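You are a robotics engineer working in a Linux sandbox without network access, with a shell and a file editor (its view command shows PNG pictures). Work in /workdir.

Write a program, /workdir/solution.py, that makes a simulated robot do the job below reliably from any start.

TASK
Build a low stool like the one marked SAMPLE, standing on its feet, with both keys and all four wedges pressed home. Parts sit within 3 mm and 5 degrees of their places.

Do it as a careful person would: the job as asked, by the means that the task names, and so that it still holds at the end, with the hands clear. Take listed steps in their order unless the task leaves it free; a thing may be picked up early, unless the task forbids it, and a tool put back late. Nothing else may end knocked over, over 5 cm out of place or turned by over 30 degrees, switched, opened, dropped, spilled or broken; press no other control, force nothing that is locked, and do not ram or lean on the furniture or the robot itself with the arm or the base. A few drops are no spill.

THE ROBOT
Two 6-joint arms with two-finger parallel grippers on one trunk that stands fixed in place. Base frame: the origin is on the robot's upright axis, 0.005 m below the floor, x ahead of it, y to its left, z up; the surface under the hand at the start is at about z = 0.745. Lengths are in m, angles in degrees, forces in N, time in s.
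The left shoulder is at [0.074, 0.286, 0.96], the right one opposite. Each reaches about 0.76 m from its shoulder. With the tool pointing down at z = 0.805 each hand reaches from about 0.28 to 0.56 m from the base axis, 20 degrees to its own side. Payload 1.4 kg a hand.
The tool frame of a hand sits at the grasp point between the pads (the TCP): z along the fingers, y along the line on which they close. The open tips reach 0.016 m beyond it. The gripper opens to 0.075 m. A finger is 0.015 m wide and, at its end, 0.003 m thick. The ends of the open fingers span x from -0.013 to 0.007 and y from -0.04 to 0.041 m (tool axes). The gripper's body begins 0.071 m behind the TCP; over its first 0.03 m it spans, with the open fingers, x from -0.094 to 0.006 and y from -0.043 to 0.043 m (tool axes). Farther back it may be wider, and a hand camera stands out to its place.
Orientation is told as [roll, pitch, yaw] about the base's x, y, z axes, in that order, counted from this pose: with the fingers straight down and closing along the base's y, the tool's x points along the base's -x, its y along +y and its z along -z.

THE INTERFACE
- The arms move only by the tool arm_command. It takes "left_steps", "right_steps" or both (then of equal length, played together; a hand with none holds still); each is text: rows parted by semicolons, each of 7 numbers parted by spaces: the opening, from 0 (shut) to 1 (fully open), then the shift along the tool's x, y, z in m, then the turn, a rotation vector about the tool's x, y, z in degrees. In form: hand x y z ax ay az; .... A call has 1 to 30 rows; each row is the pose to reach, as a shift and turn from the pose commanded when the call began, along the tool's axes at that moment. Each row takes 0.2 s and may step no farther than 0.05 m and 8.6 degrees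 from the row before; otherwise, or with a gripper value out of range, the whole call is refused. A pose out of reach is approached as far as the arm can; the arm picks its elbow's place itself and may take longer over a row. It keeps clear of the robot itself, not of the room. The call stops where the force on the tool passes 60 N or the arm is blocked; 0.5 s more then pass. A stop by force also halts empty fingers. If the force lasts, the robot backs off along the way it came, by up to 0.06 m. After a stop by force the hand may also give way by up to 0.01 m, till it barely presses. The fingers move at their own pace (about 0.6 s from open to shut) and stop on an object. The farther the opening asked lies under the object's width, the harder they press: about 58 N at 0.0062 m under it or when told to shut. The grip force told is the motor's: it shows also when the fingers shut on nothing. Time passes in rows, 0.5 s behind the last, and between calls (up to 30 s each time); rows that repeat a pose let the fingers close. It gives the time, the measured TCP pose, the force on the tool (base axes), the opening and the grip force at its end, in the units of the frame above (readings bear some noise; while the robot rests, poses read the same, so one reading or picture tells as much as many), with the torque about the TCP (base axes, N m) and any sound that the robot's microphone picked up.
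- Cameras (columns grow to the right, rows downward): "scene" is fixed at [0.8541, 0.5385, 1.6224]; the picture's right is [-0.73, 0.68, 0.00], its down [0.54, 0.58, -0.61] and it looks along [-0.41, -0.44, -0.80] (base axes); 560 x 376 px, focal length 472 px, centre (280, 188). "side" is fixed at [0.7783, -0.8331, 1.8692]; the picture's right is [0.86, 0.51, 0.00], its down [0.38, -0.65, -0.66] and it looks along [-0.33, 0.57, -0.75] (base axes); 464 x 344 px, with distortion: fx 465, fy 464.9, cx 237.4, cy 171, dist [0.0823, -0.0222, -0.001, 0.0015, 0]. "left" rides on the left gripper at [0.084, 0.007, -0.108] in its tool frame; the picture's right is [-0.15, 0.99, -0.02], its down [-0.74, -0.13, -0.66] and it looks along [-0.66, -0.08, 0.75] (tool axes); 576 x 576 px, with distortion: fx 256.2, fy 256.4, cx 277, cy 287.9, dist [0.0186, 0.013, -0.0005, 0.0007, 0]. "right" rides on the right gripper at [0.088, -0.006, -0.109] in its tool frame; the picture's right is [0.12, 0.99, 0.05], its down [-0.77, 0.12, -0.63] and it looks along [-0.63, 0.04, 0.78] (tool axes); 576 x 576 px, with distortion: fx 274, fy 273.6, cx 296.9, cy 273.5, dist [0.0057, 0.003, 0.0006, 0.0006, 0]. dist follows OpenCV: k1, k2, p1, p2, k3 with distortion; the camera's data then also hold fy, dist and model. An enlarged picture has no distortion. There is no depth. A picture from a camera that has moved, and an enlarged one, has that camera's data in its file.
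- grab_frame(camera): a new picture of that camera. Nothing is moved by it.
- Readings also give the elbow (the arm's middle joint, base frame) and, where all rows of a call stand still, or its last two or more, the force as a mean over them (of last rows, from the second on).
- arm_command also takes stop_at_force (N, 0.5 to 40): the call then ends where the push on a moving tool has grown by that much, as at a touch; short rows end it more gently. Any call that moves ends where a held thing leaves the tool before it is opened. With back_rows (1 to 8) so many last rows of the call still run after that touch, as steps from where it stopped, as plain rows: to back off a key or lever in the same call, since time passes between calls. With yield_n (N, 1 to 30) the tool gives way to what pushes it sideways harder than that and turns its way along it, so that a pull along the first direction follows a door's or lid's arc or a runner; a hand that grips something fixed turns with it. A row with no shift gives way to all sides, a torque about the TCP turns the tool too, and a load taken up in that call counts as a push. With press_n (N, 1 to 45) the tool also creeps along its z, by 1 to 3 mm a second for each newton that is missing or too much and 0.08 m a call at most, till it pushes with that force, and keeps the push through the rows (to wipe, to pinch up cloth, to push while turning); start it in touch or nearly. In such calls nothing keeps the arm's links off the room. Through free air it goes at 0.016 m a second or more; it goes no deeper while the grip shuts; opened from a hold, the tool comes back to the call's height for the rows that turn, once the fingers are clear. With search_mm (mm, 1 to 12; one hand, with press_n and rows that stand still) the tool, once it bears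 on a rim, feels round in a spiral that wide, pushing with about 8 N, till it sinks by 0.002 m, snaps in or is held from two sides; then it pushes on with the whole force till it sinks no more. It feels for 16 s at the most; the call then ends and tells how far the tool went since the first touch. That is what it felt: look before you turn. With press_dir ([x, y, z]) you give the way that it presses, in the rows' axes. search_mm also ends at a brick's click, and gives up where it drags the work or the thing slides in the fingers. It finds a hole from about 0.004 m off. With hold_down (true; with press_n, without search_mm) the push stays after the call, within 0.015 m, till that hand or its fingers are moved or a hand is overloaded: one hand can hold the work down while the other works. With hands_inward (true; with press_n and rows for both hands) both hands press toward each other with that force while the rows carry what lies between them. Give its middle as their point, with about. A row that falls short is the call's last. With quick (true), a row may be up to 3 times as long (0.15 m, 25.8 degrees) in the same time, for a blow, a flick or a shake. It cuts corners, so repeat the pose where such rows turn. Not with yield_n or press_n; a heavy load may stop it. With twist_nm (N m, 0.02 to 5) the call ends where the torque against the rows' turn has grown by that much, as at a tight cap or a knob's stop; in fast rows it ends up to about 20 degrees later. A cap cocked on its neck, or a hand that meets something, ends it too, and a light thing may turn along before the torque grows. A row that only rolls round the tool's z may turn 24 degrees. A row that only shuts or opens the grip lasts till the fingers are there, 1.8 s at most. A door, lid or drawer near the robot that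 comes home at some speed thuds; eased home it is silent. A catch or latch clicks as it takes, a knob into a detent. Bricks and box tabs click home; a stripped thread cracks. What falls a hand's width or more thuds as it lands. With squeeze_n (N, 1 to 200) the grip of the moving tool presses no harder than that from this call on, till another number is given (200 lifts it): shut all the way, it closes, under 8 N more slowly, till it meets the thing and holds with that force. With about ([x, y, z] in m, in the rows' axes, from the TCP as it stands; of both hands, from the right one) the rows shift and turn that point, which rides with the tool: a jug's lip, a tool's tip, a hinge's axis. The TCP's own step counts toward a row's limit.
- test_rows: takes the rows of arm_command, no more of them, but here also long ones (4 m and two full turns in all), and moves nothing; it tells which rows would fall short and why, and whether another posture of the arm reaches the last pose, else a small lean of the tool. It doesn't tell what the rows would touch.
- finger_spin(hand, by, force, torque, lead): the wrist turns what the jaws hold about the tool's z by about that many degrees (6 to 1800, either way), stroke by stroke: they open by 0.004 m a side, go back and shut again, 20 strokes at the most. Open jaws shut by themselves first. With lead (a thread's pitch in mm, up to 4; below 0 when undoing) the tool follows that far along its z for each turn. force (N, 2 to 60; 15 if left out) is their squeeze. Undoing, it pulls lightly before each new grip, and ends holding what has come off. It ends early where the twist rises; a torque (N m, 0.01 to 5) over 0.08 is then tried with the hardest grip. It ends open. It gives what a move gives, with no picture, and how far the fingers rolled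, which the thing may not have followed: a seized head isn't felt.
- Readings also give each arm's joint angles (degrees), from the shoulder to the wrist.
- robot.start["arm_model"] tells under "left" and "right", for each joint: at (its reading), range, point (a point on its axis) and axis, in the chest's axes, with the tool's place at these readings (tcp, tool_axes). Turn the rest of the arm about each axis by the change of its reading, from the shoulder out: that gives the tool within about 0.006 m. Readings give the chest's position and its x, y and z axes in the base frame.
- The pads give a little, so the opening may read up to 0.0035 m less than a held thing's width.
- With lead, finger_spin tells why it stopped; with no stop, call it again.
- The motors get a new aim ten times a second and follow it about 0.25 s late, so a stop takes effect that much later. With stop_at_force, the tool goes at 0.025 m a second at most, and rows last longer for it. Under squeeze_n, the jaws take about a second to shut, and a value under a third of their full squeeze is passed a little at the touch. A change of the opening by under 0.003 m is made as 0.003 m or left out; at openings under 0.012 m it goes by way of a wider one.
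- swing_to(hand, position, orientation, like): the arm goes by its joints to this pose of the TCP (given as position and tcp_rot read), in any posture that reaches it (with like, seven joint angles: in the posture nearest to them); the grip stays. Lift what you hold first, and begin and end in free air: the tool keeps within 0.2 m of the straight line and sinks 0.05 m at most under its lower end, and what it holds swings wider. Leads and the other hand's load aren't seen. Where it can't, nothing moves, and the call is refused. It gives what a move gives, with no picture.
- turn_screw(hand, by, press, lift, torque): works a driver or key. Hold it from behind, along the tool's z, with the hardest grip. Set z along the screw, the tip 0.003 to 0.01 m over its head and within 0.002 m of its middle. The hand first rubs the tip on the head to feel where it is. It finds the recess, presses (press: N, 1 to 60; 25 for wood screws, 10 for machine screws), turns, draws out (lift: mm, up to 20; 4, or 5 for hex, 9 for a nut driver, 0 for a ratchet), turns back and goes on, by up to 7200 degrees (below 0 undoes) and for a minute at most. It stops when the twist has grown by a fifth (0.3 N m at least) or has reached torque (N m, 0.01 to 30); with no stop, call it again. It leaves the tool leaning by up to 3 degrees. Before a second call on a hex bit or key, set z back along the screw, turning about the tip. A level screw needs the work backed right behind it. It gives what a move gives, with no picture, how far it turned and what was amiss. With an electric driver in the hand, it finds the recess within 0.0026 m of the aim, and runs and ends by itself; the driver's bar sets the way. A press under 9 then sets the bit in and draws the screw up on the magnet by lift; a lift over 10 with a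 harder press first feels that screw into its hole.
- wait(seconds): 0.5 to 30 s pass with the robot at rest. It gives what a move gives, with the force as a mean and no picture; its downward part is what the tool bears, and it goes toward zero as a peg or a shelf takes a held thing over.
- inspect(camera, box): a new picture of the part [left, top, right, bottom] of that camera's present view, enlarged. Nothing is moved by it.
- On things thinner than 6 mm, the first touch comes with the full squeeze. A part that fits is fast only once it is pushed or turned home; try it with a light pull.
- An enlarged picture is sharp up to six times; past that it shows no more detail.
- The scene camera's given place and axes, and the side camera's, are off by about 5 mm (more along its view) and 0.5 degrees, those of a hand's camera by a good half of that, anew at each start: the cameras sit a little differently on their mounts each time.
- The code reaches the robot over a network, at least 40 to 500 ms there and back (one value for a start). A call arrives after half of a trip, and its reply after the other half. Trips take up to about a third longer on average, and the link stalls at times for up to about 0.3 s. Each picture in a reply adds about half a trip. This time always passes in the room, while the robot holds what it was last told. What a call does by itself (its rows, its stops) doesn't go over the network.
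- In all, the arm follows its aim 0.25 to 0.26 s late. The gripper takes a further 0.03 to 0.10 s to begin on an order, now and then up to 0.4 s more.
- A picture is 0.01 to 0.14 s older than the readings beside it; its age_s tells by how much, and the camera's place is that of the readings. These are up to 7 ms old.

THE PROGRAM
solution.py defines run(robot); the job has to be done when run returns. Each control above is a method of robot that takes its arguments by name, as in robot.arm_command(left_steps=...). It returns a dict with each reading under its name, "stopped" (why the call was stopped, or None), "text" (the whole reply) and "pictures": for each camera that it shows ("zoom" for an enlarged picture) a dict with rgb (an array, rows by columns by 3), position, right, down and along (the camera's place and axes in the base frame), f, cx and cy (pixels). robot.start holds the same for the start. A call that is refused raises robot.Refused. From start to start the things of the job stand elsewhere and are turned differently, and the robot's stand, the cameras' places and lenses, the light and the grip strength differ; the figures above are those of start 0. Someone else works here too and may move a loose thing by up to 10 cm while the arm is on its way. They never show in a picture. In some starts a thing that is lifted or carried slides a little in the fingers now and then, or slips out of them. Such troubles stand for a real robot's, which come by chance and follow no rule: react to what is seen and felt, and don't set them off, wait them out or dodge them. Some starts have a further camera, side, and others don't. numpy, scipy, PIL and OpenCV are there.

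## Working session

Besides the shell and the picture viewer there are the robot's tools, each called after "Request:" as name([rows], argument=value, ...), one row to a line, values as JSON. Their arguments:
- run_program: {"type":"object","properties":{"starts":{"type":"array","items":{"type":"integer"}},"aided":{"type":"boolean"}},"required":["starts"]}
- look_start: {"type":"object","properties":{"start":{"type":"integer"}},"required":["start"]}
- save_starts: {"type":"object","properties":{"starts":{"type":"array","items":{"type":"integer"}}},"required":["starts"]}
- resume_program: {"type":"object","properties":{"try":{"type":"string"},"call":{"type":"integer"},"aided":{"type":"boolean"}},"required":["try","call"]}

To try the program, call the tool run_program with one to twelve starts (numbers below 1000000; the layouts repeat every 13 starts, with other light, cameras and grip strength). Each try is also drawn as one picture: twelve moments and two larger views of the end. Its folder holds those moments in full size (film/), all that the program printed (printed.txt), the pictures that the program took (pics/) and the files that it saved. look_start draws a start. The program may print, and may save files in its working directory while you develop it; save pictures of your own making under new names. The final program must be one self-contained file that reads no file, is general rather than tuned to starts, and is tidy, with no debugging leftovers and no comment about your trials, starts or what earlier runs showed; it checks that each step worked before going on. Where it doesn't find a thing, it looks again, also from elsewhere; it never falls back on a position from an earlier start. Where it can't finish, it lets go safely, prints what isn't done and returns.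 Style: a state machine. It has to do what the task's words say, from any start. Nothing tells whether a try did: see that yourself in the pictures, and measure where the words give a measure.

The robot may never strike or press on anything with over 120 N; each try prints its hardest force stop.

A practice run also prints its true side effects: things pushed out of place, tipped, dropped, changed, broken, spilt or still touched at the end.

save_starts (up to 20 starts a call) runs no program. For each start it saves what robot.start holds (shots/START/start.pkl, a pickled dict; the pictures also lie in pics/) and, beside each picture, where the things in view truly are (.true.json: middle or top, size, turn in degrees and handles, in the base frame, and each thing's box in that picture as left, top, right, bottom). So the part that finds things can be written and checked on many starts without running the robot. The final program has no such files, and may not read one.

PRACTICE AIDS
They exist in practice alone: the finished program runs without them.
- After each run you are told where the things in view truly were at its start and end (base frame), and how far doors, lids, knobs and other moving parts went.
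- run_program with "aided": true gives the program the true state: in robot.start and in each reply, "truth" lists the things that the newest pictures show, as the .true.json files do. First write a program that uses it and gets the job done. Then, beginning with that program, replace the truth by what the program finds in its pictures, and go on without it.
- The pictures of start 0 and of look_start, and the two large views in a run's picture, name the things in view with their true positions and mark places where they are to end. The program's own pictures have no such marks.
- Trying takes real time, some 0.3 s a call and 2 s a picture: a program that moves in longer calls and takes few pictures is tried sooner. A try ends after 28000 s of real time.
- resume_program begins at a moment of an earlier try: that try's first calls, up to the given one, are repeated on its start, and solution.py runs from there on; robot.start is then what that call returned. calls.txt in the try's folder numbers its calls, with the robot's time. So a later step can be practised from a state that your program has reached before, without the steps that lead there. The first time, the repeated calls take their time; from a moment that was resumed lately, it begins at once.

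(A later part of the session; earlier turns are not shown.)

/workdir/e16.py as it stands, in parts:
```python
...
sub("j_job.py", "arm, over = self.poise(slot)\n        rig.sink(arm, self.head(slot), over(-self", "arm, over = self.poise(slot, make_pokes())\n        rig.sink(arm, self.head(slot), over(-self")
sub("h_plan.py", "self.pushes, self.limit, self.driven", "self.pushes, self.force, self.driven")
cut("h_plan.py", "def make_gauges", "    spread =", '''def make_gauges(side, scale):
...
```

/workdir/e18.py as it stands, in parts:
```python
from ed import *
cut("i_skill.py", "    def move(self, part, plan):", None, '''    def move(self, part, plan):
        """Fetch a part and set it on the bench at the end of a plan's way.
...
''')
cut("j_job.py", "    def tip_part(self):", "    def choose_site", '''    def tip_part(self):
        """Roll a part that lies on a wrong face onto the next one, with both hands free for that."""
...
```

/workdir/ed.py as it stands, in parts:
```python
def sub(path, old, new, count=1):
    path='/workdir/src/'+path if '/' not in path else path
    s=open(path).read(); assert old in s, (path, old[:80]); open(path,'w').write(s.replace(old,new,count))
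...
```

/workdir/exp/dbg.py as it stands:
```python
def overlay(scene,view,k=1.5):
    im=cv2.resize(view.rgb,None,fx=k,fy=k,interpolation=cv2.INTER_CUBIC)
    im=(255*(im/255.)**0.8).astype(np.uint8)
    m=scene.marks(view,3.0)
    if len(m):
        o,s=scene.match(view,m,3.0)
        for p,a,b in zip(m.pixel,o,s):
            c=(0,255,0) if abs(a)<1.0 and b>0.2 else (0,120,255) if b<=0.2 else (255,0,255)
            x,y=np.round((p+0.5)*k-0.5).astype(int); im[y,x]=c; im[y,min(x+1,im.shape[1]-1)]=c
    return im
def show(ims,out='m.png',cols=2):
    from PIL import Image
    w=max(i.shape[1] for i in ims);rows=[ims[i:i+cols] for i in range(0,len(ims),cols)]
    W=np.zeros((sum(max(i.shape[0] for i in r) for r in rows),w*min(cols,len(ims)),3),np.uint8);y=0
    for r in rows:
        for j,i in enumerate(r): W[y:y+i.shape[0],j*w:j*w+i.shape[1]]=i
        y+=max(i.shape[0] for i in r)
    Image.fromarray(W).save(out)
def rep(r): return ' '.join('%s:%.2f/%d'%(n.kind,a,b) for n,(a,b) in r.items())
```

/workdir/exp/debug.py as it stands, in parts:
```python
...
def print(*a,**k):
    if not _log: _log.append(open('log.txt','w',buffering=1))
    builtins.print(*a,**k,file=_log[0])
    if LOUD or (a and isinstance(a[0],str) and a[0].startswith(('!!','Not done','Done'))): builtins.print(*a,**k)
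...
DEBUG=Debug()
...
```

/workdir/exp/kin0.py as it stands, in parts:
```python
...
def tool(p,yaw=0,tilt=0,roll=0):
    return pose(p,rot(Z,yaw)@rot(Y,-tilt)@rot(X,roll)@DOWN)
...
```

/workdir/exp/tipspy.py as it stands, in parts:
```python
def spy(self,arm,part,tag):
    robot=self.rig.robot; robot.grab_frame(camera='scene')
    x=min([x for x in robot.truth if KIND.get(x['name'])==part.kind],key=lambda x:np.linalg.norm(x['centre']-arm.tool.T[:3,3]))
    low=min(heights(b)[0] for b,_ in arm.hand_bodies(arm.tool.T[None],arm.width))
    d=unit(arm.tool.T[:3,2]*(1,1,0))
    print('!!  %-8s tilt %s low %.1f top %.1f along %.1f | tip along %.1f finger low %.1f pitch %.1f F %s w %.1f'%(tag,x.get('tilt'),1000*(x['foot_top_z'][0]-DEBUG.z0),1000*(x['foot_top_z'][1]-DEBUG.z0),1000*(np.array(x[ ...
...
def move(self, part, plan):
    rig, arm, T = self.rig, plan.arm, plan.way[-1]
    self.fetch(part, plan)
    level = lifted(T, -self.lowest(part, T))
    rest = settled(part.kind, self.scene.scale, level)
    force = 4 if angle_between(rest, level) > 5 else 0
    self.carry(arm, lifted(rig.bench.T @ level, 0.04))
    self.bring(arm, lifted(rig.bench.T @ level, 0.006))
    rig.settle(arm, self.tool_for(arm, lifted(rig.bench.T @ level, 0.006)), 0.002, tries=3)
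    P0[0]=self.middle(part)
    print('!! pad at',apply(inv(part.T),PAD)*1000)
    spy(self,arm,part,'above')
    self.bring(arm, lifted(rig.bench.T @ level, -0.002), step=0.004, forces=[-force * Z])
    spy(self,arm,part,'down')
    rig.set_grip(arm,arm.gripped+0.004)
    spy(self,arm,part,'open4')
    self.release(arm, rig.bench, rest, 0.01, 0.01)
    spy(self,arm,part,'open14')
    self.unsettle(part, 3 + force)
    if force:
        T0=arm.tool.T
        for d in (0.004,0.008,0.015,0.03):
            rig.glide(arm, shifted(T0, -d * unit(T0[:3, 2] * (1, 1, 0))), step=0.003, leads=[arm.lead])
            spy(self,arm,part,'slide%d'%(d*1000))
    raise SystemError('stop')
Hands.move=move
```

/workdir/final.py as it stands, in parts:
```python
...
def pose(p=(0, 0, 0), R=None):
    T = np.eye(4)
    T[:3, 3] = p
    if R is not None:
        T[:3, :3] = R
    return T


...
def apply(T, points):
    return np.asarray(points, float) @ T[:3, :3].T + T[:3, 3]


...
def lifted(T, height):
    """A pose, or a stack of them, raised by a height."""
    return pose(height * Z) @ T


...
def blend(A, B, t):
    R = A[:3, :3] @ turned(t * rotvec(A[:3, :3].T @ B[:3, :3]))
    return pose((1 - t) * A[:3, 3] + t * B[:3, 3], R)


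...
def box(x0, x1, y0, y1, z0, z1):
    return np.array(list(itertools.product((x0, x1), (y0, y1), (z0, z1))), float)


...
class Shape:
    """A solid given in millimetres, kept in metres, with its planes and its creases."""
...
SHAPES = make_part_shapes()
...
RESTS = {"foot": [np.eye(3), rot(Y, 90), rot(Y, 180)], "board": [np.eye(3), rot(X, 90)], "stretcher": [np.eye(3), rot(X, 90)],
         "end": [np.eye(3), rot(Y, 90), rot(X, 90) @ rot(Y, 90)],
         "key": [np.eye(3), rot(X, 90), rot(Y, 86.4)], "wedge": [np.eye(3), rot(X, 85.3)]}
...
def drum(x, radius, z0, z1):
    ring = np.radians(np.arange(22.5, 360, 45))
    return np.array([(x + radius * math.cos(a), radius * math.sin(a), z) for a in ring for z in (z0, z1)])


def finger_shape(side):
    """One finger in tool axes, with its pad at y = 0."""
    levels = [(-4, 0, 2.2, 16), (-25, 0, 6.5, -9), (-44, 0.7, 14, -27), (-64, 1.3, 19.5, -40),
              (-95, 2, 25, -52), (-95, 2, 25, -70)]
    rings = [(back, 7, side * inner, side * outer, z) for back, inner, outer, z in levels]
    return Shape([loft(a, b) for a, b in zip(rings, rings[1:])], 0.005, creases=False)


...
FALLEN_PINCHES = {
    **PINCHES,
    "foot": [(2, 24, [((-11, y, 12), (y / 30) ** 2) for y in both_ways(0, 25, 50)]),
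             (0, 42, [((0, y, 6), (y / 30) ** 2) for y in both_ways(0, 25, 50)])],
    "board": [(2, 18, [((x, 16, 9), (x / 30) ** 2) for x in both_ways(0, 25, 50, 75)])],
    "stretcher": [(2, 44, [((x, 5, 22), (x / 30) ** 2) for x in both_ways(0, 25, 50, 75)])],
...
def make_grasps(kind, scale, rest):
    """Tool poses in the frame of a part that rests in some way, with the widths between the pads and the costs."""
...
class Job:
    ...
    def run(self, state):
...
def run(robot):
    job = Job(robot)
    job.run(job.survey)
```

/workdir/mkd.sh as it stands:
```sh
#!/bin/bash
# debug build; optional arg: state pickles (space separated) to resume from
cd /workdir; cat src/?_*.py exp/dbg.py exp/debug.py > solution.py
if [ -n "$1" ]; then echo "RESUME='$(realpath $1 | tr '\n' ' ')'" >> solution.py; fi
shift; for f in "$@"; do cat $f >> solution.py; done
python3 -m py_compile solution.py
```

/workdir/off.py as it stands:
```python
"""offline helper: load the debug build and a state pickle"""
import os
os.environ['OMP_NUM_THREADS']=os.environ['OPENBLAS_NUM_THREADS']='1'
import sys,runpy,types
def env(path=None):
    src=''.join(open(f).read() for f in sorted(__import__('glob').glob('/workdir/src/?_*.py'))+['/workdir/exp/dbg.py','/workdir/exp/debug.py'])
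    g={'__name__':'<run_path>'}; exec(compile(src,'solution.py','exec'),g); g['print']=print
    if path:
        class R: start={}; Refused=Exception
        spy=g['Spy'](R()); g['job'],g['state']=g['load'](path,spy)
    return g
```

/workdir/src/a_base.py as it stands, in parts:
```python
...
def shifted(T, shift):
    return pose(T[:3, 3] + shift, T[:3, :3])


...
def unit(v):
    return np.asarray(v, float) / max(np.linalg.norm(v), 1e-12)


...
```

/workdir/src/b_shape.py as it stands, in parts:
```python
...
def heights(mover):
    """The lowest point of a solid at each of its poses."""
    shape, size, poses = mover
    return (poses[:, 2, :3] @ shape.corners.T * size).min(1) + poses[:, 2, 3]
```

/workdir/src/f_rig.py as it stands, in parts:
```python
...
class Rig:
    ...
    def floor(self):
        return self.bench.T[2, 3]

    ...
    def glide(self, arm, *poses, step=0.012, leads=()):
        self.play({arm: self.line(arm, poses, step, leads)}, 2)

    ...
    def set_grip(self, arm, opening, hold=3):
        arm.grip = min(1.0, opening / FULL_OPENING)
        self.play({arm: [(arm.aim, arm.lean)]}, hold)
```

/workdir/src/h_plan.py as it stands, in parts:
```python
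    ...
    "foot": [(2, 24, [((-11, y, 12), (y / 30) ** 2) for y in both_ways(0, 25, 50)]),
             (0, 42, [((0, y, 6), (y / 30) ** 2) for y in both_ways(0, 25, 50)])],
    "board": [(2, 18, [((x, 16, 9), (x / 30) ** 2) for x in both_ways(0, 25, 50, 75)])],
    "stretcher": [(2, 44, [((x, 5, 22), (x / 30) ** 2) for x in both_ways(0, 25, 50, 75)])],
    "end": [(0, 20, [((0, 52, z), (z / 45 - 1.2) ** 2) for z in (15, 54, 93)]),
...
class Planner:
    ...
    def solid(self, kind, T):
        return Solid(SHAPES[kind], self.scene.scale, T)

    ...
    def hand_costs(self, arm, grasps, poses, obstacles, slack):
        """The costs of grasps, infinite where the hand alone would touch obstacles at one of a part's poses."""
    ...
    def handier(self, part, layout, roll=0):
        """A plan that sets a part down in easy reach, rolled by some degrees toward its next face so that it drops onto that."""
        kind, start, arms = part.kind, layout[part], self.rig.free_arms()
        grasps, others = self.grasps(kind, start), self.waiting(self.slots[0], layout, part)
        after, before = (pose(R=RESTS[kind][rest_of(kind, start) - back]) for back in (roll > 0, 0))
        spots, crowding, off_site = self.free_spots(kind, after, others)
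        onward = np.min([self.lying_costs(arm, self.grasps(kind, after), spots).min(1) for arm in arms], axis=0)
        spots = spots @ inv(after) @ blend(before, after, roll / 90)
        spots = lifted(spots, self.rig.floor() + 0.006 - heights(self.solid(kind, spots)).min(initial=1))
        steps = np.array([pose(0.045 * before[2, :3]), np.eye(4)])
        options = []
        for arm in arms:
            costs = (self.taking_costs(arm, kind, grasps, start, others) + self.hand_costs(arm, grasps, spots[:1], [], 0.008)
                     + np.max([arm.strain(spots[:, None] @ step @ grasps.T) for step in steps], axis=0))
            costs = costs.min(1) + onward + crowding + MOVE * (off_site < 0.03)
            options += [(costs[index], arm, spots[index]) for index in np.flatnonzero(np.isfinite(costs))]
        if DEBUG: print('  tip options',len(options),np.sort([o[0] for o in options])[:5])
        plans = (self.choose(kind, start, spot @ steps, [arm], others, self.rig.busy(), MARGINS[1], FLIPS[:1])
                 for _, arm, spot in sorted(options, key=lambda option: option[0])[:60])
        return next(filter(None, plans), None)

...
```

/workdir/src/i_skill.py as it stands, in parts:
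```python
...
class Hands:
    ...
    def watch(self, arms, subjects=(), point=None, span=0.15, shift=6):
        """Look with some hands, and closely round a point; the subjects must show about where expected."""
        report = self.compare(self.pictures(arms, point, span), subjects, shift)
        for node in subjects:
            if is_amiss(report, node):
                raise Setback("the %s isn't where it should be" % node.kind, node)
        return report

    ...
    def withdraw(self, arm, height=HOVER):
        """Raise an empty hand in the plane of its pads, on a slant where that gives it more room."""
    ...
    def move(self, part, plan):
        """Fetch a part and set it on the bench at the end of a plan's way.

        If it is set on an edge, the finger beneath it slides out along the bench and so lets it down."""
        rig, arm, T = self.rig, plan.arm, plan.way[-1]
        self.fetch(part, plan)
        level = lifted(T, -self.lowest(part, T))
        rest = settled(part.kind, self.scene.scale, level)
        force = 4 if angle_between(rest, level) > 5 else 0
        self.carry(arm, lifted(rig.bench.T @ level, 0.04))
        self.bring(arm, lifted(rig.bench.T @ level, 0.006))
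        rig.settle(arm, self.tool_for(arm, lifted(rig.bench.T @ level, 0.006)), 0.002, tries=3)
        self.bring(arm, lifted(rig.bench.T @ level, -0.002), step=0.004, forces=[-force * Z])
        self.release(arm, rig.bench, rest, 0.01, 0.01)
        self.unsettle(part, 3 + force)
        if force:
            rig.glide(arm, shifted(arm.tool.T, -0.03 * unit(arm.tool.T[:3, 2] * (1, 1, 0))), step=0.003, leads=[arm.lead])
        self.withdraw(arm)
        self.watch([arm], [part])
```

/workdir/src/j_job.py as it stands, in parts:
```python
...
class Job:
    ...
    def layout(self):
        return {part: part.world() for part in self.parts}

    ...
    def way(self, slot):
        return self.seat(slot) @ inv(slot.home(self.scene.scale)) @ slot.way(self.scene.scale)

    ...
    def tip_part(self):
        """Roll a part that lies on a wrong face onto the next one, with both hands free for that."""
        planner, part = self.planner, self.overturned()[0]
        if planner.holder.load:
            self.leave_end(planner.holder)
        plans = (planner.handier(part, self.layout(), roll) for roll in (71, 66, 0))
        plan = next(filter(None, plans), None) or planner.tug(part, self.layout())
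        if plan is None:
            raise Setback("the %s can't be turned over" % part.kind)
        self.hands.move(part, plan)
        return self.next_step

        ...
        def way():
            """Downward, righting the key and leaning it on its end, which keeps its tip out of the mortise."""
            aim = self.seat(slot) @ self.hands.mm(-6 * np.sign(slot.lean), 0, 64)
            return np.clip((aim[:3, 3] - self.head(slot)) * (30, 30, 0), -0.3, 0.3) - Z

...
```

```bash
cd /workdir && cat t60.py; grep -n "PLAN\|tip options" runs/061_start56/log.txt; cat > t66.py <<'EOF'
exec(open('final.py').read()) if 0 else None
import subprocess
src=subprocess.run("cat src/?_*.py | grep -v '^\\s*if DEBUG'",shell=True,capture_output=True,text=True).stdout
exec(src)
np.set_printoptions(precision=1,suppress=True,linewidth=190)
s=0.95
fing={side:finger_shape(side) for side in (1,-1)}
palm=Shape([box(-95, 7, -43, 43, -88, -61), box(-94, -70, -18, 18, -107, -88), drum(-44, 32, -198, -88)],0.01,creases=False)
for y in (5,7,9):
  FALLEN_PINCHES['stretcher']=[(2,44,[((0,y,22),0)])]; make_grasps.cache_clear()
  g=make_grasps('stretcher',s,1)
  lie=pose(R=RESTS['stretcher'][1])
  for roll in (66,69,71,74):
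    P=blend(lie,np.eye(4),roll/90); P=lifted(P,-apply(P,SHAPES['stretcher'].corners*s)[:,2].min())
    out=[]
    for T,w,c in list(zip(*g))[:len(g.T)//2]:
        U=P@T
        f=min(apply(U@pose(sd*w/2*Y),fing[sd].corners)[:,2].min() for sd in (1,-1)); p=apply(U,palm.corners)[:,2].min()
        out.append('%d:%.1f/%.0f'%(np.degrees(np.arcsin(-(lie@T)[2,0])).round(),f*1000,p*1000))
    print(y,roll,' '.join(out))
EOF
python3 t66.py
```

```text
import off,numpy as np,sys,time
for p in sys.argv[1:]:
    g=off.env('runs/%s/state_%s.pkl'%tuple(p.split('/'))); globals().update({k:v for k,v in g.items() if not k.startswith('__')})
    job=g['job']; rig=job.rig; pl=job.planner
    print('==',p,[a.hand for a in rig.free_arms()],'builder',pl.builder.hand,'site',pl.site[:2,3]*1000,round(yaw_of(pl.site)))
    for part in job.overturned():
        t=time.time(); plan=pl.handier(part,job.layout(),75) or pl.handier(part,job.layout(),65) or pl.handier(part,job.layout()); print(part.kind,part.world()[:3,3]*1000,rest_of(part.kind,part.world()),'%.1fs'%(time.time()-t))
        if plan:
            DEBUG.plan(part,plan); T=plan.way[-1]@plan.grasp; print('  tool',T[:3,3]*1000,'z',T[:3,2]*100,'q',inverse(plan.arm.hand,T),'room',rig.room(plan.arm,[inverse(plan.arm.hand,T)],plan.width,[])*1000,[ (heights(b)[0]-rig.floor()).round(4)*1000 for b,_ in plan.arm.bodies([inverse(plan.arm.hand,T)],plan.width)])
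    if not job.overturned():
        sl=job.next_slot()
        for part in job.supply(sl):
            print(part.kind,part.world()[:3,3]*1000,rest_of(part.kind,part.world()),'axis',part.world()[:3,2]*100)
            for m in MARGINS:
                plan=pl.choose(sl.kind,part.world(),job.way(sl),pl.arms_for(sl.kind),rig.things([part]),rig.busy(),m); print('direct',plan is not None)
            plan=pl.aside(part,job.layout(),[sl]); print('aside',plan is not None)
            if plan: DEBUG.plan(part,plan)
5:  tip options 18 [12.5 12.9 12.9 13.2 13.7]
6: PLAN stretcher right at [ 0.   4.7 20.8] close z tilt 0 to [598.   81.3 752.5] 66
33:  tip options 45 [12.1 12.1 12.2 12.3 12.3]
34: PLAN stretcher right at [47.3  4.7 20.8] close z tilt 0 to [674.   31.  752.4] 147
5 66 -30:-14.1/-8 -15:-2.1/4 0:2.1/15 8:1.8/15 16:1.6/14 24:1.4/12 32:1.3/10 40:1.3/7 46:-0.4/5 -38:-20.6/-15
5 69 -30:-15.6/-10 -15:-5.0/1 0:1.6/11 8:1.3/10 16:1.1/9 24:1.0/8 32:0.2/6 40:-1.8/3 46:-3.5/1 -38:-21.3/-16
5 71 -30:-16.6/-11 -15:-7.0/-1 0:1.2/7 8:1.0/7 16:0.5/6 24:-0.7/5 32:-2.2/3 40:-4.1/1 46:-5.6/-1 -38:-21.8/-17
5 74 -30:-18.1/-13 -15:-10.0/-5 0:-2.5/3 8:-2.9/2 16:-3.6/2 24:-4.6/0 32:-5.9/-1 40:-7.5/-3 46:-8.8/-4 -38:-22.5/-18
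7 66 -30:-13.3/-7 -15:-1.3/5 0:2.9/16 8:2.6/15 16:2.4/14 24:2.2/13 32:2.1/10 40:2.0/8 46:0.4/6 -38:-19.8/-14
7 69 -30:-14.9/-9 -15:-4.4/1 0:2.3/11 8:2.0/11 16:1.8/10 24:1.6/8 32:0.9/6 40:-1.1/4 46:-2.9/2 -38:-20.7/-15
7 71 -30:-16.0/-11 -15:-6.4/-1 0:1.8/8 8:1.6/8 16:1.1/7 24:-0.0/5 32:-1.6/4 40:-3.4/2 46:-5.0/-0 -38:-21.2/-16
7 74 -30:-17.6/-13 -15:-9.4/-4 0:-2.0/3 8:-2.3/3 16:-3.0/2 24:-4.1/1 32:-5.4/-0 40:-6.9/-2 46:-8.3/-4 -38:-22.0/-17
9 66 -30:-12.5/-7 -15:-0.5/6 0:3.7/17 8:3.4/16 16:3.1/15 24:3.0/13 32:2.8/11 40:2.8/9 46:1.2/6 -38:-19.0/-13
9 69 -30:-14.2/-9 -15:-3.7/2 0:2.9/12 8:2.7/11 16:2.5/10 24:2.3/9 32:1.6/7 40:-0.4/5 46:-2.2/3 -38:-20.0/-15
9 71 -30:-15.4/-10 -15:-5.8/-0 0:2.5/9 8:2.2/8 16:1.8/7 24:0.6/6 32:-1.0/4 40:-2.8/2 46:-4.4/0 -38:-20.6/-16
9 74 -30:-17.0/-12 -15:-8.9/-4 0:-1.4/4 8:-1.8/3 16:-2.5/3 24:-3.5/2 32:-4.8/0 40:-6.4/-2 46:-7.8/-3 -38:-21.4/-17
```

```bash
cd /workdir && python3 - <<'EOF'
from ed import *
sub('h_plan.py','((x, 5, 22), (x / 30) ** 2)','((x, 8, 22), (x / 30) ** 2)')
sub('h_plan.py','((0, y, 6), (y / 30) ** 2)','((0, y, 4), (y / 30) ** 2)')
sub('h_plan.py','self.rig.floor() + 0.006 - heights(self.solid(kind, spots))','self.rig.floor() + 0.001 - heights(self.solid(kind, spots))')
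sub('h_plan.py','self.hand_costs(arm, grasps, spots[:1], [], 0.008)','self.hand_costs(arm, grasps, spots[:1], [], 0.002)')
sub('j_job.py','(71, 66, 0)','(70, 67, 0)')
sub('i_skill.py','''        if force:
            rig.glide(arm, shifted(arm.tool.T, -0.03 * unit(arm.tool.T[:3, 2] * (1, 1, 0))), step=0.003, leads=[arm.lead])
''','')
sub('i_skill.py','''at the end of a plan's way.

        If it is set on an edge, the finger beneath it slides out along the bench and so lets it down."""''','''at the end of a plan's way; firmly, if it is to drop over an edge from there."""')
s=open('exp/tipspy.py').read()
a=s.index("    if force:\n"); b=s.index("    raise SystemError")
s=s[:a]+"    self.withdraw(arm); spy(self,arm,part,'out')\n"+s[b:]
s=s.replace("    rig.set_grip(arm,arm.gripped+0.004)\n    spy(self,arm,part,'open4')\n","")
s=s.replace("    raise SystemError('stop')","    if force: raise SystemError('stop')\n    self.watch([arm],[part])")
open('exp/tipspy.py','w').write(s)
s=open('t60.py').read()
s=s.replace("plan=pl.handier(part,job.layout(),75) or pl.handier(part,job.layout(),65)","pl.holder.load=None; plan=pl.handier(part,job.layout(),70) or pl.handier(part,job.layout(),67)")
open('t60.py','w').write(s)
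EOF
cat off.py; ./mkd.sh ""; ls runs/047_start37/state* runs/046_start3/state* | tr '\n' ' '; OMP_NUM_THREADS=1 python3 t60.py 060_start56/272 060_start56/294 060_start56/325 060_start56/359 047_start37/153 046_start3/168 046_start6/090; cat log.txt
```

```text
"""offline helper: load the debug build and a state pickle"""
import os
os.environ['OMP_NUM_THREADS']=os.environ['OPENBLAS_NUM_THREADS']='1'
import sys,runpy,types
def env(path=None):
    src=''.join(open(f).read() for f in sorted(__import__('glob').glob('/workdir/src/?_*.py'))+['/workdir/exp/dbg.py','/workdir/exp/debug.py'])
    g={'__name__':'<run_path>'}; exec(compile(src,'solution.py','exec'),g); g['print']=print
    if path:
        class R: start={}; Refused=Exception
        spy=g['Spy'](R()); g['job'],g['state']=g['load'](path,spy)
    return g
runs/046_start3/state_028.pkl runs/046_start3/state_047.pkl runs/046_start3/state_065.pkl runs/046_start3/state_082.pkl runs/046_start3/state_093.pkl runs/046_start3/state_110.pkl runs/046_start3/state_123.pkl runs/046_start3/state_133.pkl runs/046_start3/state_138.pkl runs/046_start3/state_148.pkl runs/046_start3/state_150.pkl runs/046_start3/state_160.pkl runs/046_start3/state_166.pkl runs/046_start3/state_168.pkl runs/046_start3/state_178.pkl runs/046_start3/state_187.pkl runs/046_start3/state_192.pkl runs/046_start3/state_194.pkl runs/046_start3/state_215.pkl runs/046_start3/state_228.pkl runs/046_start3/state_234.pkl runs/046_start3/state_239.pkl runs/046_start3/state_251.pkl runs/046_start3/state_257.pkl runs/046_start3/state_262.pkl runs/046_start3/state_274.pkl runs/046_start3/state_280.pkl runs/046_start3/state_285.pkl runs/046_start3/state_297.pkl runs/046_start3/state_303.pkl runs/046_start3/state_308.pkl runs/047_start37/state_028.pkl runs/047_start37/state_047.pkl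 runs/047_start37/state_066.pkl runs/047_start37/state_085.pkl runs/047_start37/state_096.pkl runs/047_start37/state_115.pkl runs/047_start37/state_129.pkl runs/047_start37/state_139.pkl runs/047_start37/state_142.pkl runs/047_start37/state_151.pkl runs/047_start37/state_153.pkl runs/047_start37/state_175.pkl runs/047_start37/state_181.pkl runs/047_start37/state_186.pkl runs/047_start37/state_200.pkl runs/047_start37/state_206.pkl runs/047_start37/state_211.pkl runs/047_start37/state_224.pkl runs/047_start37/state_230.pkl runs/047_start37/state_235.pkl runs/047_start37/state_248.pkl runs/047_start37/state_254.pkl runs/047_start37/state_259.pkl runs/047_start37/state_272.pkl runs/047_start37/state_278.pkl runs/047_start37/state_283.pkl runs/047_start37/state_296.pkl runs/047_start37/state_302.pkl == 060_start56/272 ['left', 'right'] builder right site [425. 120.] -80
  tip options 0 []
  tip options 21 [15.4 15.6 16.  16.2 16.6]
stretcher [600.4  77.9 754.1] 1 1.1s
 PLAN stretcher right at [-47.3   4.7  20.8] close z tilt 0 to [659.6  55.7 753.5] 44
  tool [619.3  20.4 777.8] z [ 95.5   5.1 -29.4] q [ 41.3  74.6  69.4 -32.7 126.3 -58.4] room [6.7] [np.float64(6.7), np.float64(47.1), np.float64(11.9), np.float64(168.1), np.float64(78.7), np.float64(76.2)]
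== 060_start56/294 ['left', 'right'] builder right site [425. 120.] -80
  tip options 0 []
  tip options 62 [15.  15.  15.1 15.1 15.2]
stretcher [628.7  63.2 754. ] 1 1.1s
 PLAN stretcher right at [47.3  4.7 20.8] close z tilt 0 to [678.9 118.5 753.5] 177
  tool [625.3 118.9 777.7] z [ 75.5  58.6 -29.4] q [ 31.8  78.5  62.  -33.3  84.3  69.7] room [6.7] [np.float64(47.1), np.float64(6.7), np.float64(11.9), np.float64(170.2), np.float64(73.3), np.float64(73.3)]
== 060_start56/325 ['left', 'right'] builder right site [425. 120.] -80
  tip options 0 []
  tip options 93 [9.  9.5 9.5 9.6 9.8]
stretcher [684.9 165.4 754. ] 1 1.2s
 PLAN stretcher left at [ 0.   4.7 20.8] close z tilt 0 to [535.8 641.3 753.4] 28
  tool [529.  640.8 777.7] z [ 93.2 -21.1 -29.4] q [-51.8  72.3  70.  -16.8  30.3  39.8] room [6.7] [np.float64(6.7), np.float64(47.1), np.float64(11.9), np.float64(167.1), np.float64(94.60000000000001), np.float64(86.5)]
== 060_start56/359 ['left', 'right'] builder right site [425. 120.] -80
  tip options 0 []
  tip options 82 [7.2 7.2 7.4 7.5 7.7]
stretcher [539.7 634.1 753.5] 1 1.1s
 PLAN stretcher left at [ 0.   4.7 20.8] close z tilt 0 to [642.8  18.3 752.9] 23
  tool [637.6  20.3 777.7] z [ 78.8 -50.1 -35.8] q [ 19.   67.1  85.  -40.5  77.4  71.2] room [7.4] [np.float64(7.4), np.float64(47.199999999999996), np.float64(16.9), np.float64(165.5), np.float64(88.1), np.float64(84.1)]
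== 047_start37/153 ['right'] builder right site [ 395. -165.] -100
stretcher [ 372.1 -585.3  746.5] 0 axis [ -0.4   0.2 100. ]
direct True
direct True
aside True
 PLAN stretcher right at [ 0.   0.  19.3] close y tilt 0 to [ 558.3 -204.4  746.1] 77
== 046_start3/168 ['right'] builder right site [350.  -0.] -90
stretcher [ 450.4 -248.9  740.1] 0 axis [ 3.6  3.7 99.9]
direct True
direct True
aside True
 PLAN stretcher right at [66.8  0.  19.1] close y tilt 46 to [ 607.  -361.5  735.9] -172
== 046_start6/090 ['left', 'right'] builder right site [ 350. -135.] -100
foot [ 370.1 -227.6  749.5] 0 axis [-7.3 -9.4 99.3]
direct True
direct True
aside True
 PLAN foot right at [0.  0.  9.8] close x tilt 0 to [ 378.9 -183.8  739.9] -111  File "<stdin>", line 12
    If it is set on an edge, the finger beneath it slides out along the bench and so lets it down."""''','''at the end of a plan's way; firmly, if it is to drop over an edge from there."""')
                                                                                                         ^
SyntaxError: unterminated triple-quoted string literal (detected at line 21)
cat: log.txt: No such file or directory
```

```bash
cd /workdir && python3 - <<'EOF'
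from ed import *
sub('h_plan.py','((x, 5, 22), (x / 30) ** 2)','((x, 8, 22), (x / 30) ** 2)')
sub('h_plan.py','((0, y, 6), (y / 30) ** 2)','((0, y, 4), (y / 30) ** 2)')
sub('h_plan.py','self.rig.floor() + 0.006 - heights(self.solid(kind, spots))','self.rig.floor() + 0.001 - heights(self.solid(kind, spots))')
sub('h_plan.py','self.hand_costs(arm, grasps, spots[:1], [], 0.008)','self.hand_costs(arm, grasps, spots[:1], [], 0.002)')
sub('j_job.py','(71, 66, 0)','(70, 67, 0)')
sub('i_skill.py','''        if force:
            rig.glide(arm, shifted(arm.tool.T, -0.03 * unit(arm.tool.T[:3, 2] * (1, 1, 0))), step=0.003, leads=[arm.lead])
''','')
sub('i_skill.py',"way.\n\n        If it is set on an edge, the finger beneath it slides out along the bench and so lets it down.","way; firmly, if it is to drop over an edge there.")
s=open('exp/tipspy.py').read()
a=s.index("    if force:\n"); b=s.index("    raise SystemError")
s=s[:a]+"    self.withdraw(arm); spy(self,arm,part,'out')\n"+s[b:]
s=s.replace("    rig.set_grip(arm,arm.gripped+0.004)\n    spy(self,arm,part,'open4')\n","")
s=s.replace("    raise SystemError('stop')","    if force: raise SystemError('stop')\n    self.watch([arm],[part])")
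open('exp/tipspy.py','w').write(s)
s=open('t60.py').read()
s=s.replace("plan=pl.handier(part,job.layout(),75) or pl.handier(part,job.layout(),65)","pl.holder.load=None; plan=pl.handier(part,job.layout(),70) or pl.handier(part,job.layout(),67)")
open('t60.py','w').write(s)
EOF
./mkd.sh ""; grep -l "tip_part" runs/*/log.txt | while read f; do echo $f $(grep -B3 "STATE tip_part" $f | grep "STATE next_step" | awk '{print $4}'); done; OMP_NUM_THREADS=1 python3 t60.py 060_start56/272 060_start56/294 060_start56/325 060_start56/359 | cut -c1-150
```

```text
runs/048_start37/log.txt 158 187 206 217 223 230 236 242 248
runs/049_start37/log.txt 158 190 222 240 273 304 321 339 356
runs/050_start6/log.txt 95
runs/052_start37/log.txt 158 190 222 254 286 304 324 355
runs/054_start37/log.txt 158 185 196 202 208 214 220 226
runs/055_start3/log.txt 173
runs/056_start8/log.txt 219
runs/059_start56/log.txt 121 233 267 292 323 356 390 409 444
runs/060_start56/log.txt 233 272 294 325 359
runs/061_start56/log.txt 233 262
== 060_start56/272 ['left', 'right'] builder right site [425. 120.] -80
  tip options 0 []
  tip options 0 []
  tip options 18 [16.2 16.7 17.3 17.9 18.1]
stretcher [600.4  77.9 754.1] 1 1.5s
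 PLAN stretcher right at [-47.3   7.6  20.8] close z tilt 0 to [508.5 137.1 755.1] 11
  tool [460.2 106.  770.7] z [ 70.5  14.3 -69.5] q [ 51.1  55.7  79.8   5.9 117.3  30. ] room [11.8] [np.float64(11.799999999999999), np.float64(11.79
== 060_start56/294 ['left', 'right'] builder right site [425. 120.] -80
  tip options 0 []
  tip options 0 []
  tip options 12 [14.9 16.5 16.8 17.4 18.4]
stretcher [628.7  63.2 754. ] 1 1.5s
 PLAN stretcher right at [47.3  7.6 20.8] close z tilt 0 to [ 618.2 -295.6  755. ] -166
  tool [ 561.3 -287.8  770.6] z [ 69.9  16.8 -69.5] q [ -1.2  41.3 110.6 -17.   79.5 -10.3] room [11.8] [np.float64(11.799999999999999), np.float64(11
== 060_start56/325 ['left', 'right'] builder right site [425. 120.] -80
  tip options 0 []
  tip options 82 [ 9.9  9.9 10.3 10.4 10.4]
stretcher [684.9 165.4 754. ] 1 1.2s
 PLAN stretcher left at [-23.7   7.6  20.8] close z tilt 0 to [642.8  18.3 748.1] 23
  tool [613.5  13.2 773.6] z [ 86.7 -39.8 -29.9] q [ 23.1  65.7  95.3 -53.6  88.5  74.3] room [2.6] [np.float64(2.6), np.float64(43.6), np.float64(7.9
== 060_start56/359 ['left', 'right'] builder right site [425. 120.] -80
  tip options 0 []
  tip options 74 [7.2 7.2 7.4 7.5 7.7]
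stretcher [539.7 634.1 753.5] 1 1.1s
 PLAN stretcher left at [ 0.   7.6 20.8] close z tilt 0 to [642.8  18.3 747.6] 23
  tool [636.2  23.5 773.3] z [ 79.3 -51.2 -33.1] q [ 18.5  68.4  85.7 -44.2  76.4  72.5] room [3.2] [np.float64(3.2), np.float64(43.6), np.float64(10.
```

```bash
cd /workdir && ./mkd.sh "runs/059_start56/state_233.pkl runs/059_start56/state_323.pkl runs/059_start56/state_444.pkl runs/047_start37/state_153.pkl runs/046_start3/state_168.pkl" exp/tipspy.py
```

```text
(no output)
```

Request:
resume_program(try="059_start56", call=233, aided=true)

```text
start 56: the program ran to its end; ended at 453 s after 49 calls; force stops 0; side effects: none; picture: runs/062_start56/film.png
truly, at the start (base frame, m): stool stretcher middle [0.63, 0.028, 0.763], turned -162.0 degrees; stool end middle [0.637, -0.086, 0.816], turned -77.0 degrees; stool foot middle [0.438, 0.346, 0.754], turned 0.0 degrees; seat board middle [0.516, 0.183, 0.751], turned 0.0 degrees; tusk key middle [0.516, -0.144, 0.777], turned -77.0 degrees; stool end middle [0.654, -0.16, 0.816], turned -77.0 degrees; stool foot middle [0.404, 0.596, 0.754], turned -36.0 degrees; seat board middle [0.438, 0.502, 0.751], turned 26.0 degrees; tusk key middle [0.528, -0.199, 0.777], turned -77.0 degrees; tenon wedge middle [0.455, -0.112, 0.767], turned -77.0 degrees; tenon wedge middle [0.465, -0.156, 0.767], turned -77.0 degrees; tenon wedge middle [0.475, -0.201, 0.767], turned -77.0 degrees; tenon wedge middle [0.485, -0.245, 0.767], turned -77.0 degrees
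truly, at the end (base frame, m): stool stretcher middle [0.67, 0.03, 0.763], turned 149.0 degrees; stool end middle [0.402, 0.265, 0.818], turned -79.0 degrees; stool foot middle [0.443, 0.031, 0.754], turned 100.0 degrees; seat board middle [0.55, 0.316, 0.751], turned 98.0 degrees; tusk key middle [0.516, -0.144, 0.777], turned -77.0 degrees; stool end middle [0.654, -0.16, 0.816], turned -77.0 degrees; stool foot middle [0.402, 0.265, 0.754], turned -80.0 degrees; seat board middle [0.438, 0.502, 0.751], turned 26.0 degrees; tusk key middle [0.528, -0.199, 0.777], turned -77.0 degrees; tenon wedge middle [0.455, -0.112, 0.767], turned -77.0 degrees; tenon wedge middle [0.465, -0.156, 0.767], turned -77.0 degrees; tenon wedge middle [0.475, -0.201, 0.767], turned -77.0 degrees; tenon wedge middle [0.485, -0.245, 0.767], turned -77.0 degrees; sample stool middle [0.863, 0.319, 0.825], turned -72.0 degrees
!! [248] stopped in row 6 (right hand): the held thing left the tool; the commanded pose is now the ['tip_part', 'move', 'fetch'] ['stretcher']
!! lost stretcher [253]
!! found stretcher moved 41 turned 180 up [   0. -100.    0.] low 0 [261]
!! pad at [70.3  6.9 20.6]
!!  above    tilt 160 low 5.0 top 52.0 along 0.1 | tip along -30.7 finger low 7.0 pitch 18.3 F [ 3.8  2.4 -3.7] w 41.0
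!!  down     tilt 161 low 0.0 top 47.0 along 1.5 | tip along -29.9 finger low -0.2 pitch 18.1 F [-3.1 -1.6  4.2] w 41.0
!!  open14   tilt 160 low 0.0 top 47.0 along 1.5 | tip along -27.4 finger low -2.4 pitch 17.0 F [-2.4 -1.4  3.9] w 55.8
!!  out      tilt 180 low 0.0 top 42.0 along -10.4 | tip along -71.3 finger low 15.4 pitch 15.7 F [ 3.1  1.8 -3.2] w 56.2
!! CRASH [282] SystemError('stop') ['tip_part', 'move']
```

Request:
resume_program(try="059_start56", call=323, aided=true)

```text
start 56: the program ran to its end; ended at 1372 s after 662 calls; force stops 0; side effects: none; picture: runs/063_start56/film.png
truly, at the start (base frame, m): stool stretcher middle [0.63, 0.028, 0.763], turned -162.0 degrees; stool end middle [0.637, -0.086, 0.816], turned -77.0 degrees; stool foot middle [0.438, 0.346, 0.754], turned 0.0 degrees; seat board middle [0.516, 0.183, 0.751], turned 0.0 degrees; tusk key middle [0.516, -0.144, 0.777], turned -77.0 degrees; stool end middle [0.654, -0.16, 0.816], turned -77.0 degrees; stool foot middle [0.404, 0.596, 0.754], turned -36.0 degrees; seat board middle [0.438, 0.502, 0.751], turned 26.0 degrees; tusk key middle [0.528, -0.199, 0.777], turned -77.0 degrees; tenon wedge middle [0.455, -0.112, 0.767], turned -77.0 degrees; tenon wedge middle [0.465, -0.156, 0.767], turned -77.0 degrees; tenon wedge middle [0.475, -0.201, 0.767], turned -77.0 degrees; tenon wedge middle [0.485, -0.245, 0.767], turned -77.0 degrees
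truly, at the end (base frame, m): stool stretcher middle [0.43, 0.119, 0.816], turned -80.0 degrees; stool end middle [0.414, 0.208, 0.818], turned -80.0 degrees; stool foot middle [0.446, 0.03, 0.754], turned 100.0 degrees; seat board middle [0.462, 0.125, 0.878], turned 100.0 degrees; tusk key middle [0.411, 0.223, 0.829], turned -80.0 degrees; stool end middle [0.446, 0.03, 0.818], turned -80.0 degrees; stool foot middle [0.414, 0.208, 0.754], turned -80.0 degrees; seat board middle [0.398, 0.113, 0.878], turned -80.0 degrees; tusk key middle [0.449, 0.015, 0.828], turned 100.0 degrees; tenon wedge middle [0.382, 0.202, 0.89], turned -80.0 degrees; tenon wedge middle [0.415, 0.025, 0.89], turned -81.0 degrees; tenon wedge middle [0.446, 0.213, 0.89], turned -80.0 degrees; tenon wedge middle [0.478, 0.036, 0.89], turned -80.0 degrees
!! [332] the stretcher isn't where it should be ['tip_part', 'move', 'fetch'] []
!! lost stretcher [336]
!! found stretcher moved 13 turned 90 up [  0.   0. 100.] low -0 [343]
Done: the stool is built.
```

Request:
resume_program(try="059_start56", call=444, aided=true)

```text
start 56: the program ran to its end; ended at 723 s after 12 calls; force stops 0; side effects: none; picture: runs/064_start56/film.png
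truly, at the start (base frame, m): stool stretcher middle [0.63, 0.028, 0.763], turned -162.0 degrees; stool end middle [0.637, -0.086, 0.816], turned -77.0 degrees; stool foot middle [0.438, 0.346, 0.754], turned 0.0 degrees; seat board middle [0.516, 0.183, 0.751], turned 0.0 degrees; tusk key middle [0.516, -0.144, 0.777], turned -77.0 degrees; stool end middle [0.654, -0.16, 0.816], turned -77.0 degrees; stool foot middle [0.404, 0.596, 0.754], turned -36.0 degrees; seat board middle [0.438, 0.502, 0.751], turned 26.0 degrees; tusk key middle [0.528, -0.199, 0.777], turned -77.0 degrees; tenon wedge middle [0.455, -0.112, 0.767], turned -77.0 degrees; tenon wedge middle [0.465, -0.156, 0.767], turned -77.0 degrees; tenon wedge middle [0.475, -0.201, 0.767], turned -77.0 degrees; tenon wedge middle [0.485, -0.245, 0.767], turned -77.0 degrees
truly, at the end (base frame, m): stool stretcher middle [0.705, 0.136, 0.763], turned -141.0 degrees; stool end middle [0.409, 0.266, 0.818], turned -79.0 degrees; stool foot middle [0.443, 0.031, 0.754], turned 100.0 degrees; seat board middle [0.55, 0.316, 0.751], turned 98.0 degrees; tusk key middle [0.516, -0.144, 0.777], turned -77.0 degrees; stool end middle [0.654, -0.16, 0.816], turned -77.0 degrees; stool foot middle [0.409, 0.266, 0.754], turned -79.0 degrees; seat board middle [0.438, 0.502, 0.751], turned 26.0 degrees; tusk key middle [0.528, -0.199, 0.777], turned -77.0 degrees; tenon wedge middle [0.455, -0.112, 0.767], turned -77.0 degrees; tenon wedge middle [0.465, -0.156, 0.767], turned -77.0 degrees; tenon wedge middle [0.475, -0.201, 0.767], turned -77.0 degrees; tenon wedge middle [0.485, -0.245, 0.767], turned -77.0 degrees
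!! [450] the stretcher can't be turned over ['tip_part'] []
Not done; not built in: stretcher, end, key, key, board, board, wedge, wedge, wedge, wedge; not in its place: foot, foot, end.
```

Request:
resume_program(try="047_start37", call=153, aided=true)

```text
start 37: the program ran to its end; ended at 286 s after 30 calls; force stops 0; side effects: none; picture: runs/065_start37/film.png
truly, at the start (base frame, m): stool stretcher middle [0.477, -0.211, 0.766], turned 86.0 degrees; stool end middle [0.511, -0.432, 0.82], turned -99.0 degrees; stool foot middle [0.599, -0.16, 0.757], turned -30.0 degrees; seat board middle [0.527, 0.081, 0.754], turned -23.0 degrees; tusk key middle [0.377, -0.44, 0.78], turned -99.0 degrees; stool end middle [0.499, -0.508, 0.82], turned -99.0 degrees; stool foot middle [0.63, 0.293, 0.757], turned -147.0 degrees; seat board middle [0.537, 0.191, 0.754], turned -14.0 degrees; tusk key middle [0.368, -0.498, 0.78], turned -99.0 degrees; tenon wedge middle [0.331, -0.387, 0.77], turned -99.0 degrees; tenon wedge middle [0.324, -0.433, 0.77], turned -99.0 degrees; tenon wedge middle [0.317, -0.479, 0.77], turned -99.0 degrees; tenon wedge middle [0.31, -0.525, 0.77], turned -99.0 degrees
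truly, at the end (base frame, m): 
!! found stretcher moved 27 turned 93 up [   0. -100.   -0.] low -0 [158]
!! pad at [-0.4  6.7 21.2]
!!  above    tilt 160 low 4.0 top 53.0 along 1.1 | tip along -0.7 finger low 6.8 pitch 20.3 F [-2.2 -0.6  1.7] w 41.8
!!  down     tilt 161 low 0.0 top 48.0 along 2.4 | tip along 0.2 finger low 1.3 pitch 19.5 F [-2.4 -0.2  5.2] w 41.8
!!  open14   tilt 163 low 0.0 top 47.0 along 1.4 | tip along 2.2 finger low -0.0 pitch 18.2 F [-0.2 -0.   1.9] w 56.8
!!  out      tilt 163 low 0.0 top 47.0 along 1.4 | tip along -37.6 finger low 17.0 pitch 17.0 F [ 1.1  0.6 -1.4] w 57.0
!! CRASH [183] SystemError('stop') ['tip_part', 'move']
```

```bash
cd /workdir && grep -n "stretcher" runs/059_start56/log.txt | grep "look\|found" | awk -F'[][]' '{print}' | cut -c1-110 | tail -32
```

```text
226:  look 84 [281] LRs end 0.85/245 e[-0.1  1.4  0.2] z6.0 t1  l:chi3/0.9mm r:chi3/1.8mm   low: stretcher:0.0
243:!! found stretcher moved 4 turned 0 up [  0. 100.  -0.] low -0 [292]
250:  look 88 [296] R stretcher 0.92/120 e[-1.   0.9  0.3] z0.0 t90  r:chi3/1.9mm   low: 
251:  look 89 [298] R stretcher 0.91/111 e[-0.9  1.1  0.3] z0.0 t90  r:chi19/3.2mm   low: 
252:  look 90 [303] R stretcher 0.93/104 e[-0.2  2.   0.4] z35.0 t91  r:chi2/1.5mm   low: 
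253:  look 91 [305] R stretcher 0.98/104 e[0.1 1.6 0.8] z38.0 t24  r:chi2/1.6mm   low: 
254:  look 92 [310] R stretcher 0.10/139 e[-24.1  24.4   9.9] z0.0 t90  r:chi4/1.9mm   low: board:0.53/6
275:!! found stretcher moved 16 turned 90 up [  0. 100.  -0.] low -0 [323]
282:  look 97 [327] R stretcher 0.89/114 e[-0.7  1.5  0. ] z0.0 t90  r:chi3/1.4mm   low: 
283:  look 98 [329] R stretcher 0.91/99 e[-0.5  1.6 -0.9] z0.0 t90  r:chi5/1.7mm   low: 
284:  look 99 [333] R stretcher 0.80/89 e[ 0.   1.8 -0.7] z38.0 t90  r:chi1/0.3mm   low: 
285:  look 100 [335] R stretcher 0.95/88 e[-0.5  1.3 -1. ] z32.0 t24  r:chi0/0.6mm   low: 
286:  look 101 [343] R stretcher 0.10/142 e[-25.1  27.4   8.7] z0.0 t90  r:chi4/2.0mm   low: 
307:!! found stretcher moved 19 turned 90 up [  0. 100.  -0.] low -0 [356]
314:  look 106 [360] R stretcher 0.91/113 e[-0.3  1.2 -0.9] z0.0 t90  r:chi1/0.8mm   low: 
316:  look 107 [362] R stretcher 0.93/92 e[-0.9  0.3 -1.1] z0.0 t90  r:chi11/2.3mm   low: end rack:0.25/60
317:  look 108 [368] R stretcher 0.81/87 e[-0.4  1.1 -0.7] z42.0 t90  r:chi6/1.4mm   low: 
318:  look 109 [370] R stretcher 0.96/88 e[-0.5  2.  -0.9] z38.0 t24  r:chi2/1.7mm   low: 
319:  look 110 [375] R stretcher 0.11/144 e[-23.1  25.4   8.4] z0.0 t90  r:chi3/2.1mm   low: 
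340:!! found stretcher moved 58 turned 90 up [  -0. -100.    0.] low -0 [390]
348:  look 115 [394] R stretcher 0.93/149 e[-0.4  2.  -1.1] z0.0 t90  r:chi1/0.6mm   low: 
349:  look 116 [396] R stretcher 0.87/138 e[-0.2  2.  -1. ] z0.0 t90  r:chi3/0.5mm   low: 
350:  look 117 [400] R stretcher 0.91/95 e[-0.   1.3 -1.2] z32.0 t89  r:chi3/1.6mm   low: 
351:  look 118 [402] R stretcher 0.92/94 e[-0.4  1.9 -0.1] z36.0 t90  r:chi2/1.2mm   low: 
352:  look 119 [409] R stretcher 0.98/108 e[-0.2  1.1 -1. ] z0.0 t90  r:chi0/0.5mm   low: 
359:  look 121 [413] R stretcher 0.95/108 e[-0.2  1.1 -1. ] z0.0 t90  r:chi4/1.4mm   low: 
360:  look 122 [415] R stretcher 1.00/168 e[-0.3  1.1 -1. ] z0.0 t90  r:chi1/0.5mm   low: 
361:  look 123 [422] R stretcher 1.00/150 e[-0.2  1.5 -1.3] z36.0 t90  r:chi2/1.5mm   low: 
362:  look 124 [424] R stretcher 0.99/128 e[ 0.1  1.6 -1.4] z40.0 t155  r:chi2/1.5mm   low: 
363:  look 125 [429] R stretcher 0.08/116 e[  6.9 -28.1   8.5] z0.0 t90  r:chi1/1.1mm   low: foot:0.00/17
367:  look 126 [434] Lcs end 0.90/242 e[ 0.2  1.  -0.3] z7.0 t2  l:chi1/0.2mm   low: stretcher:0.05/98 foot:0.
384:!! found stretcher moved 15 turned 90 up [  0. 100.   0.] low -0 [444]
```

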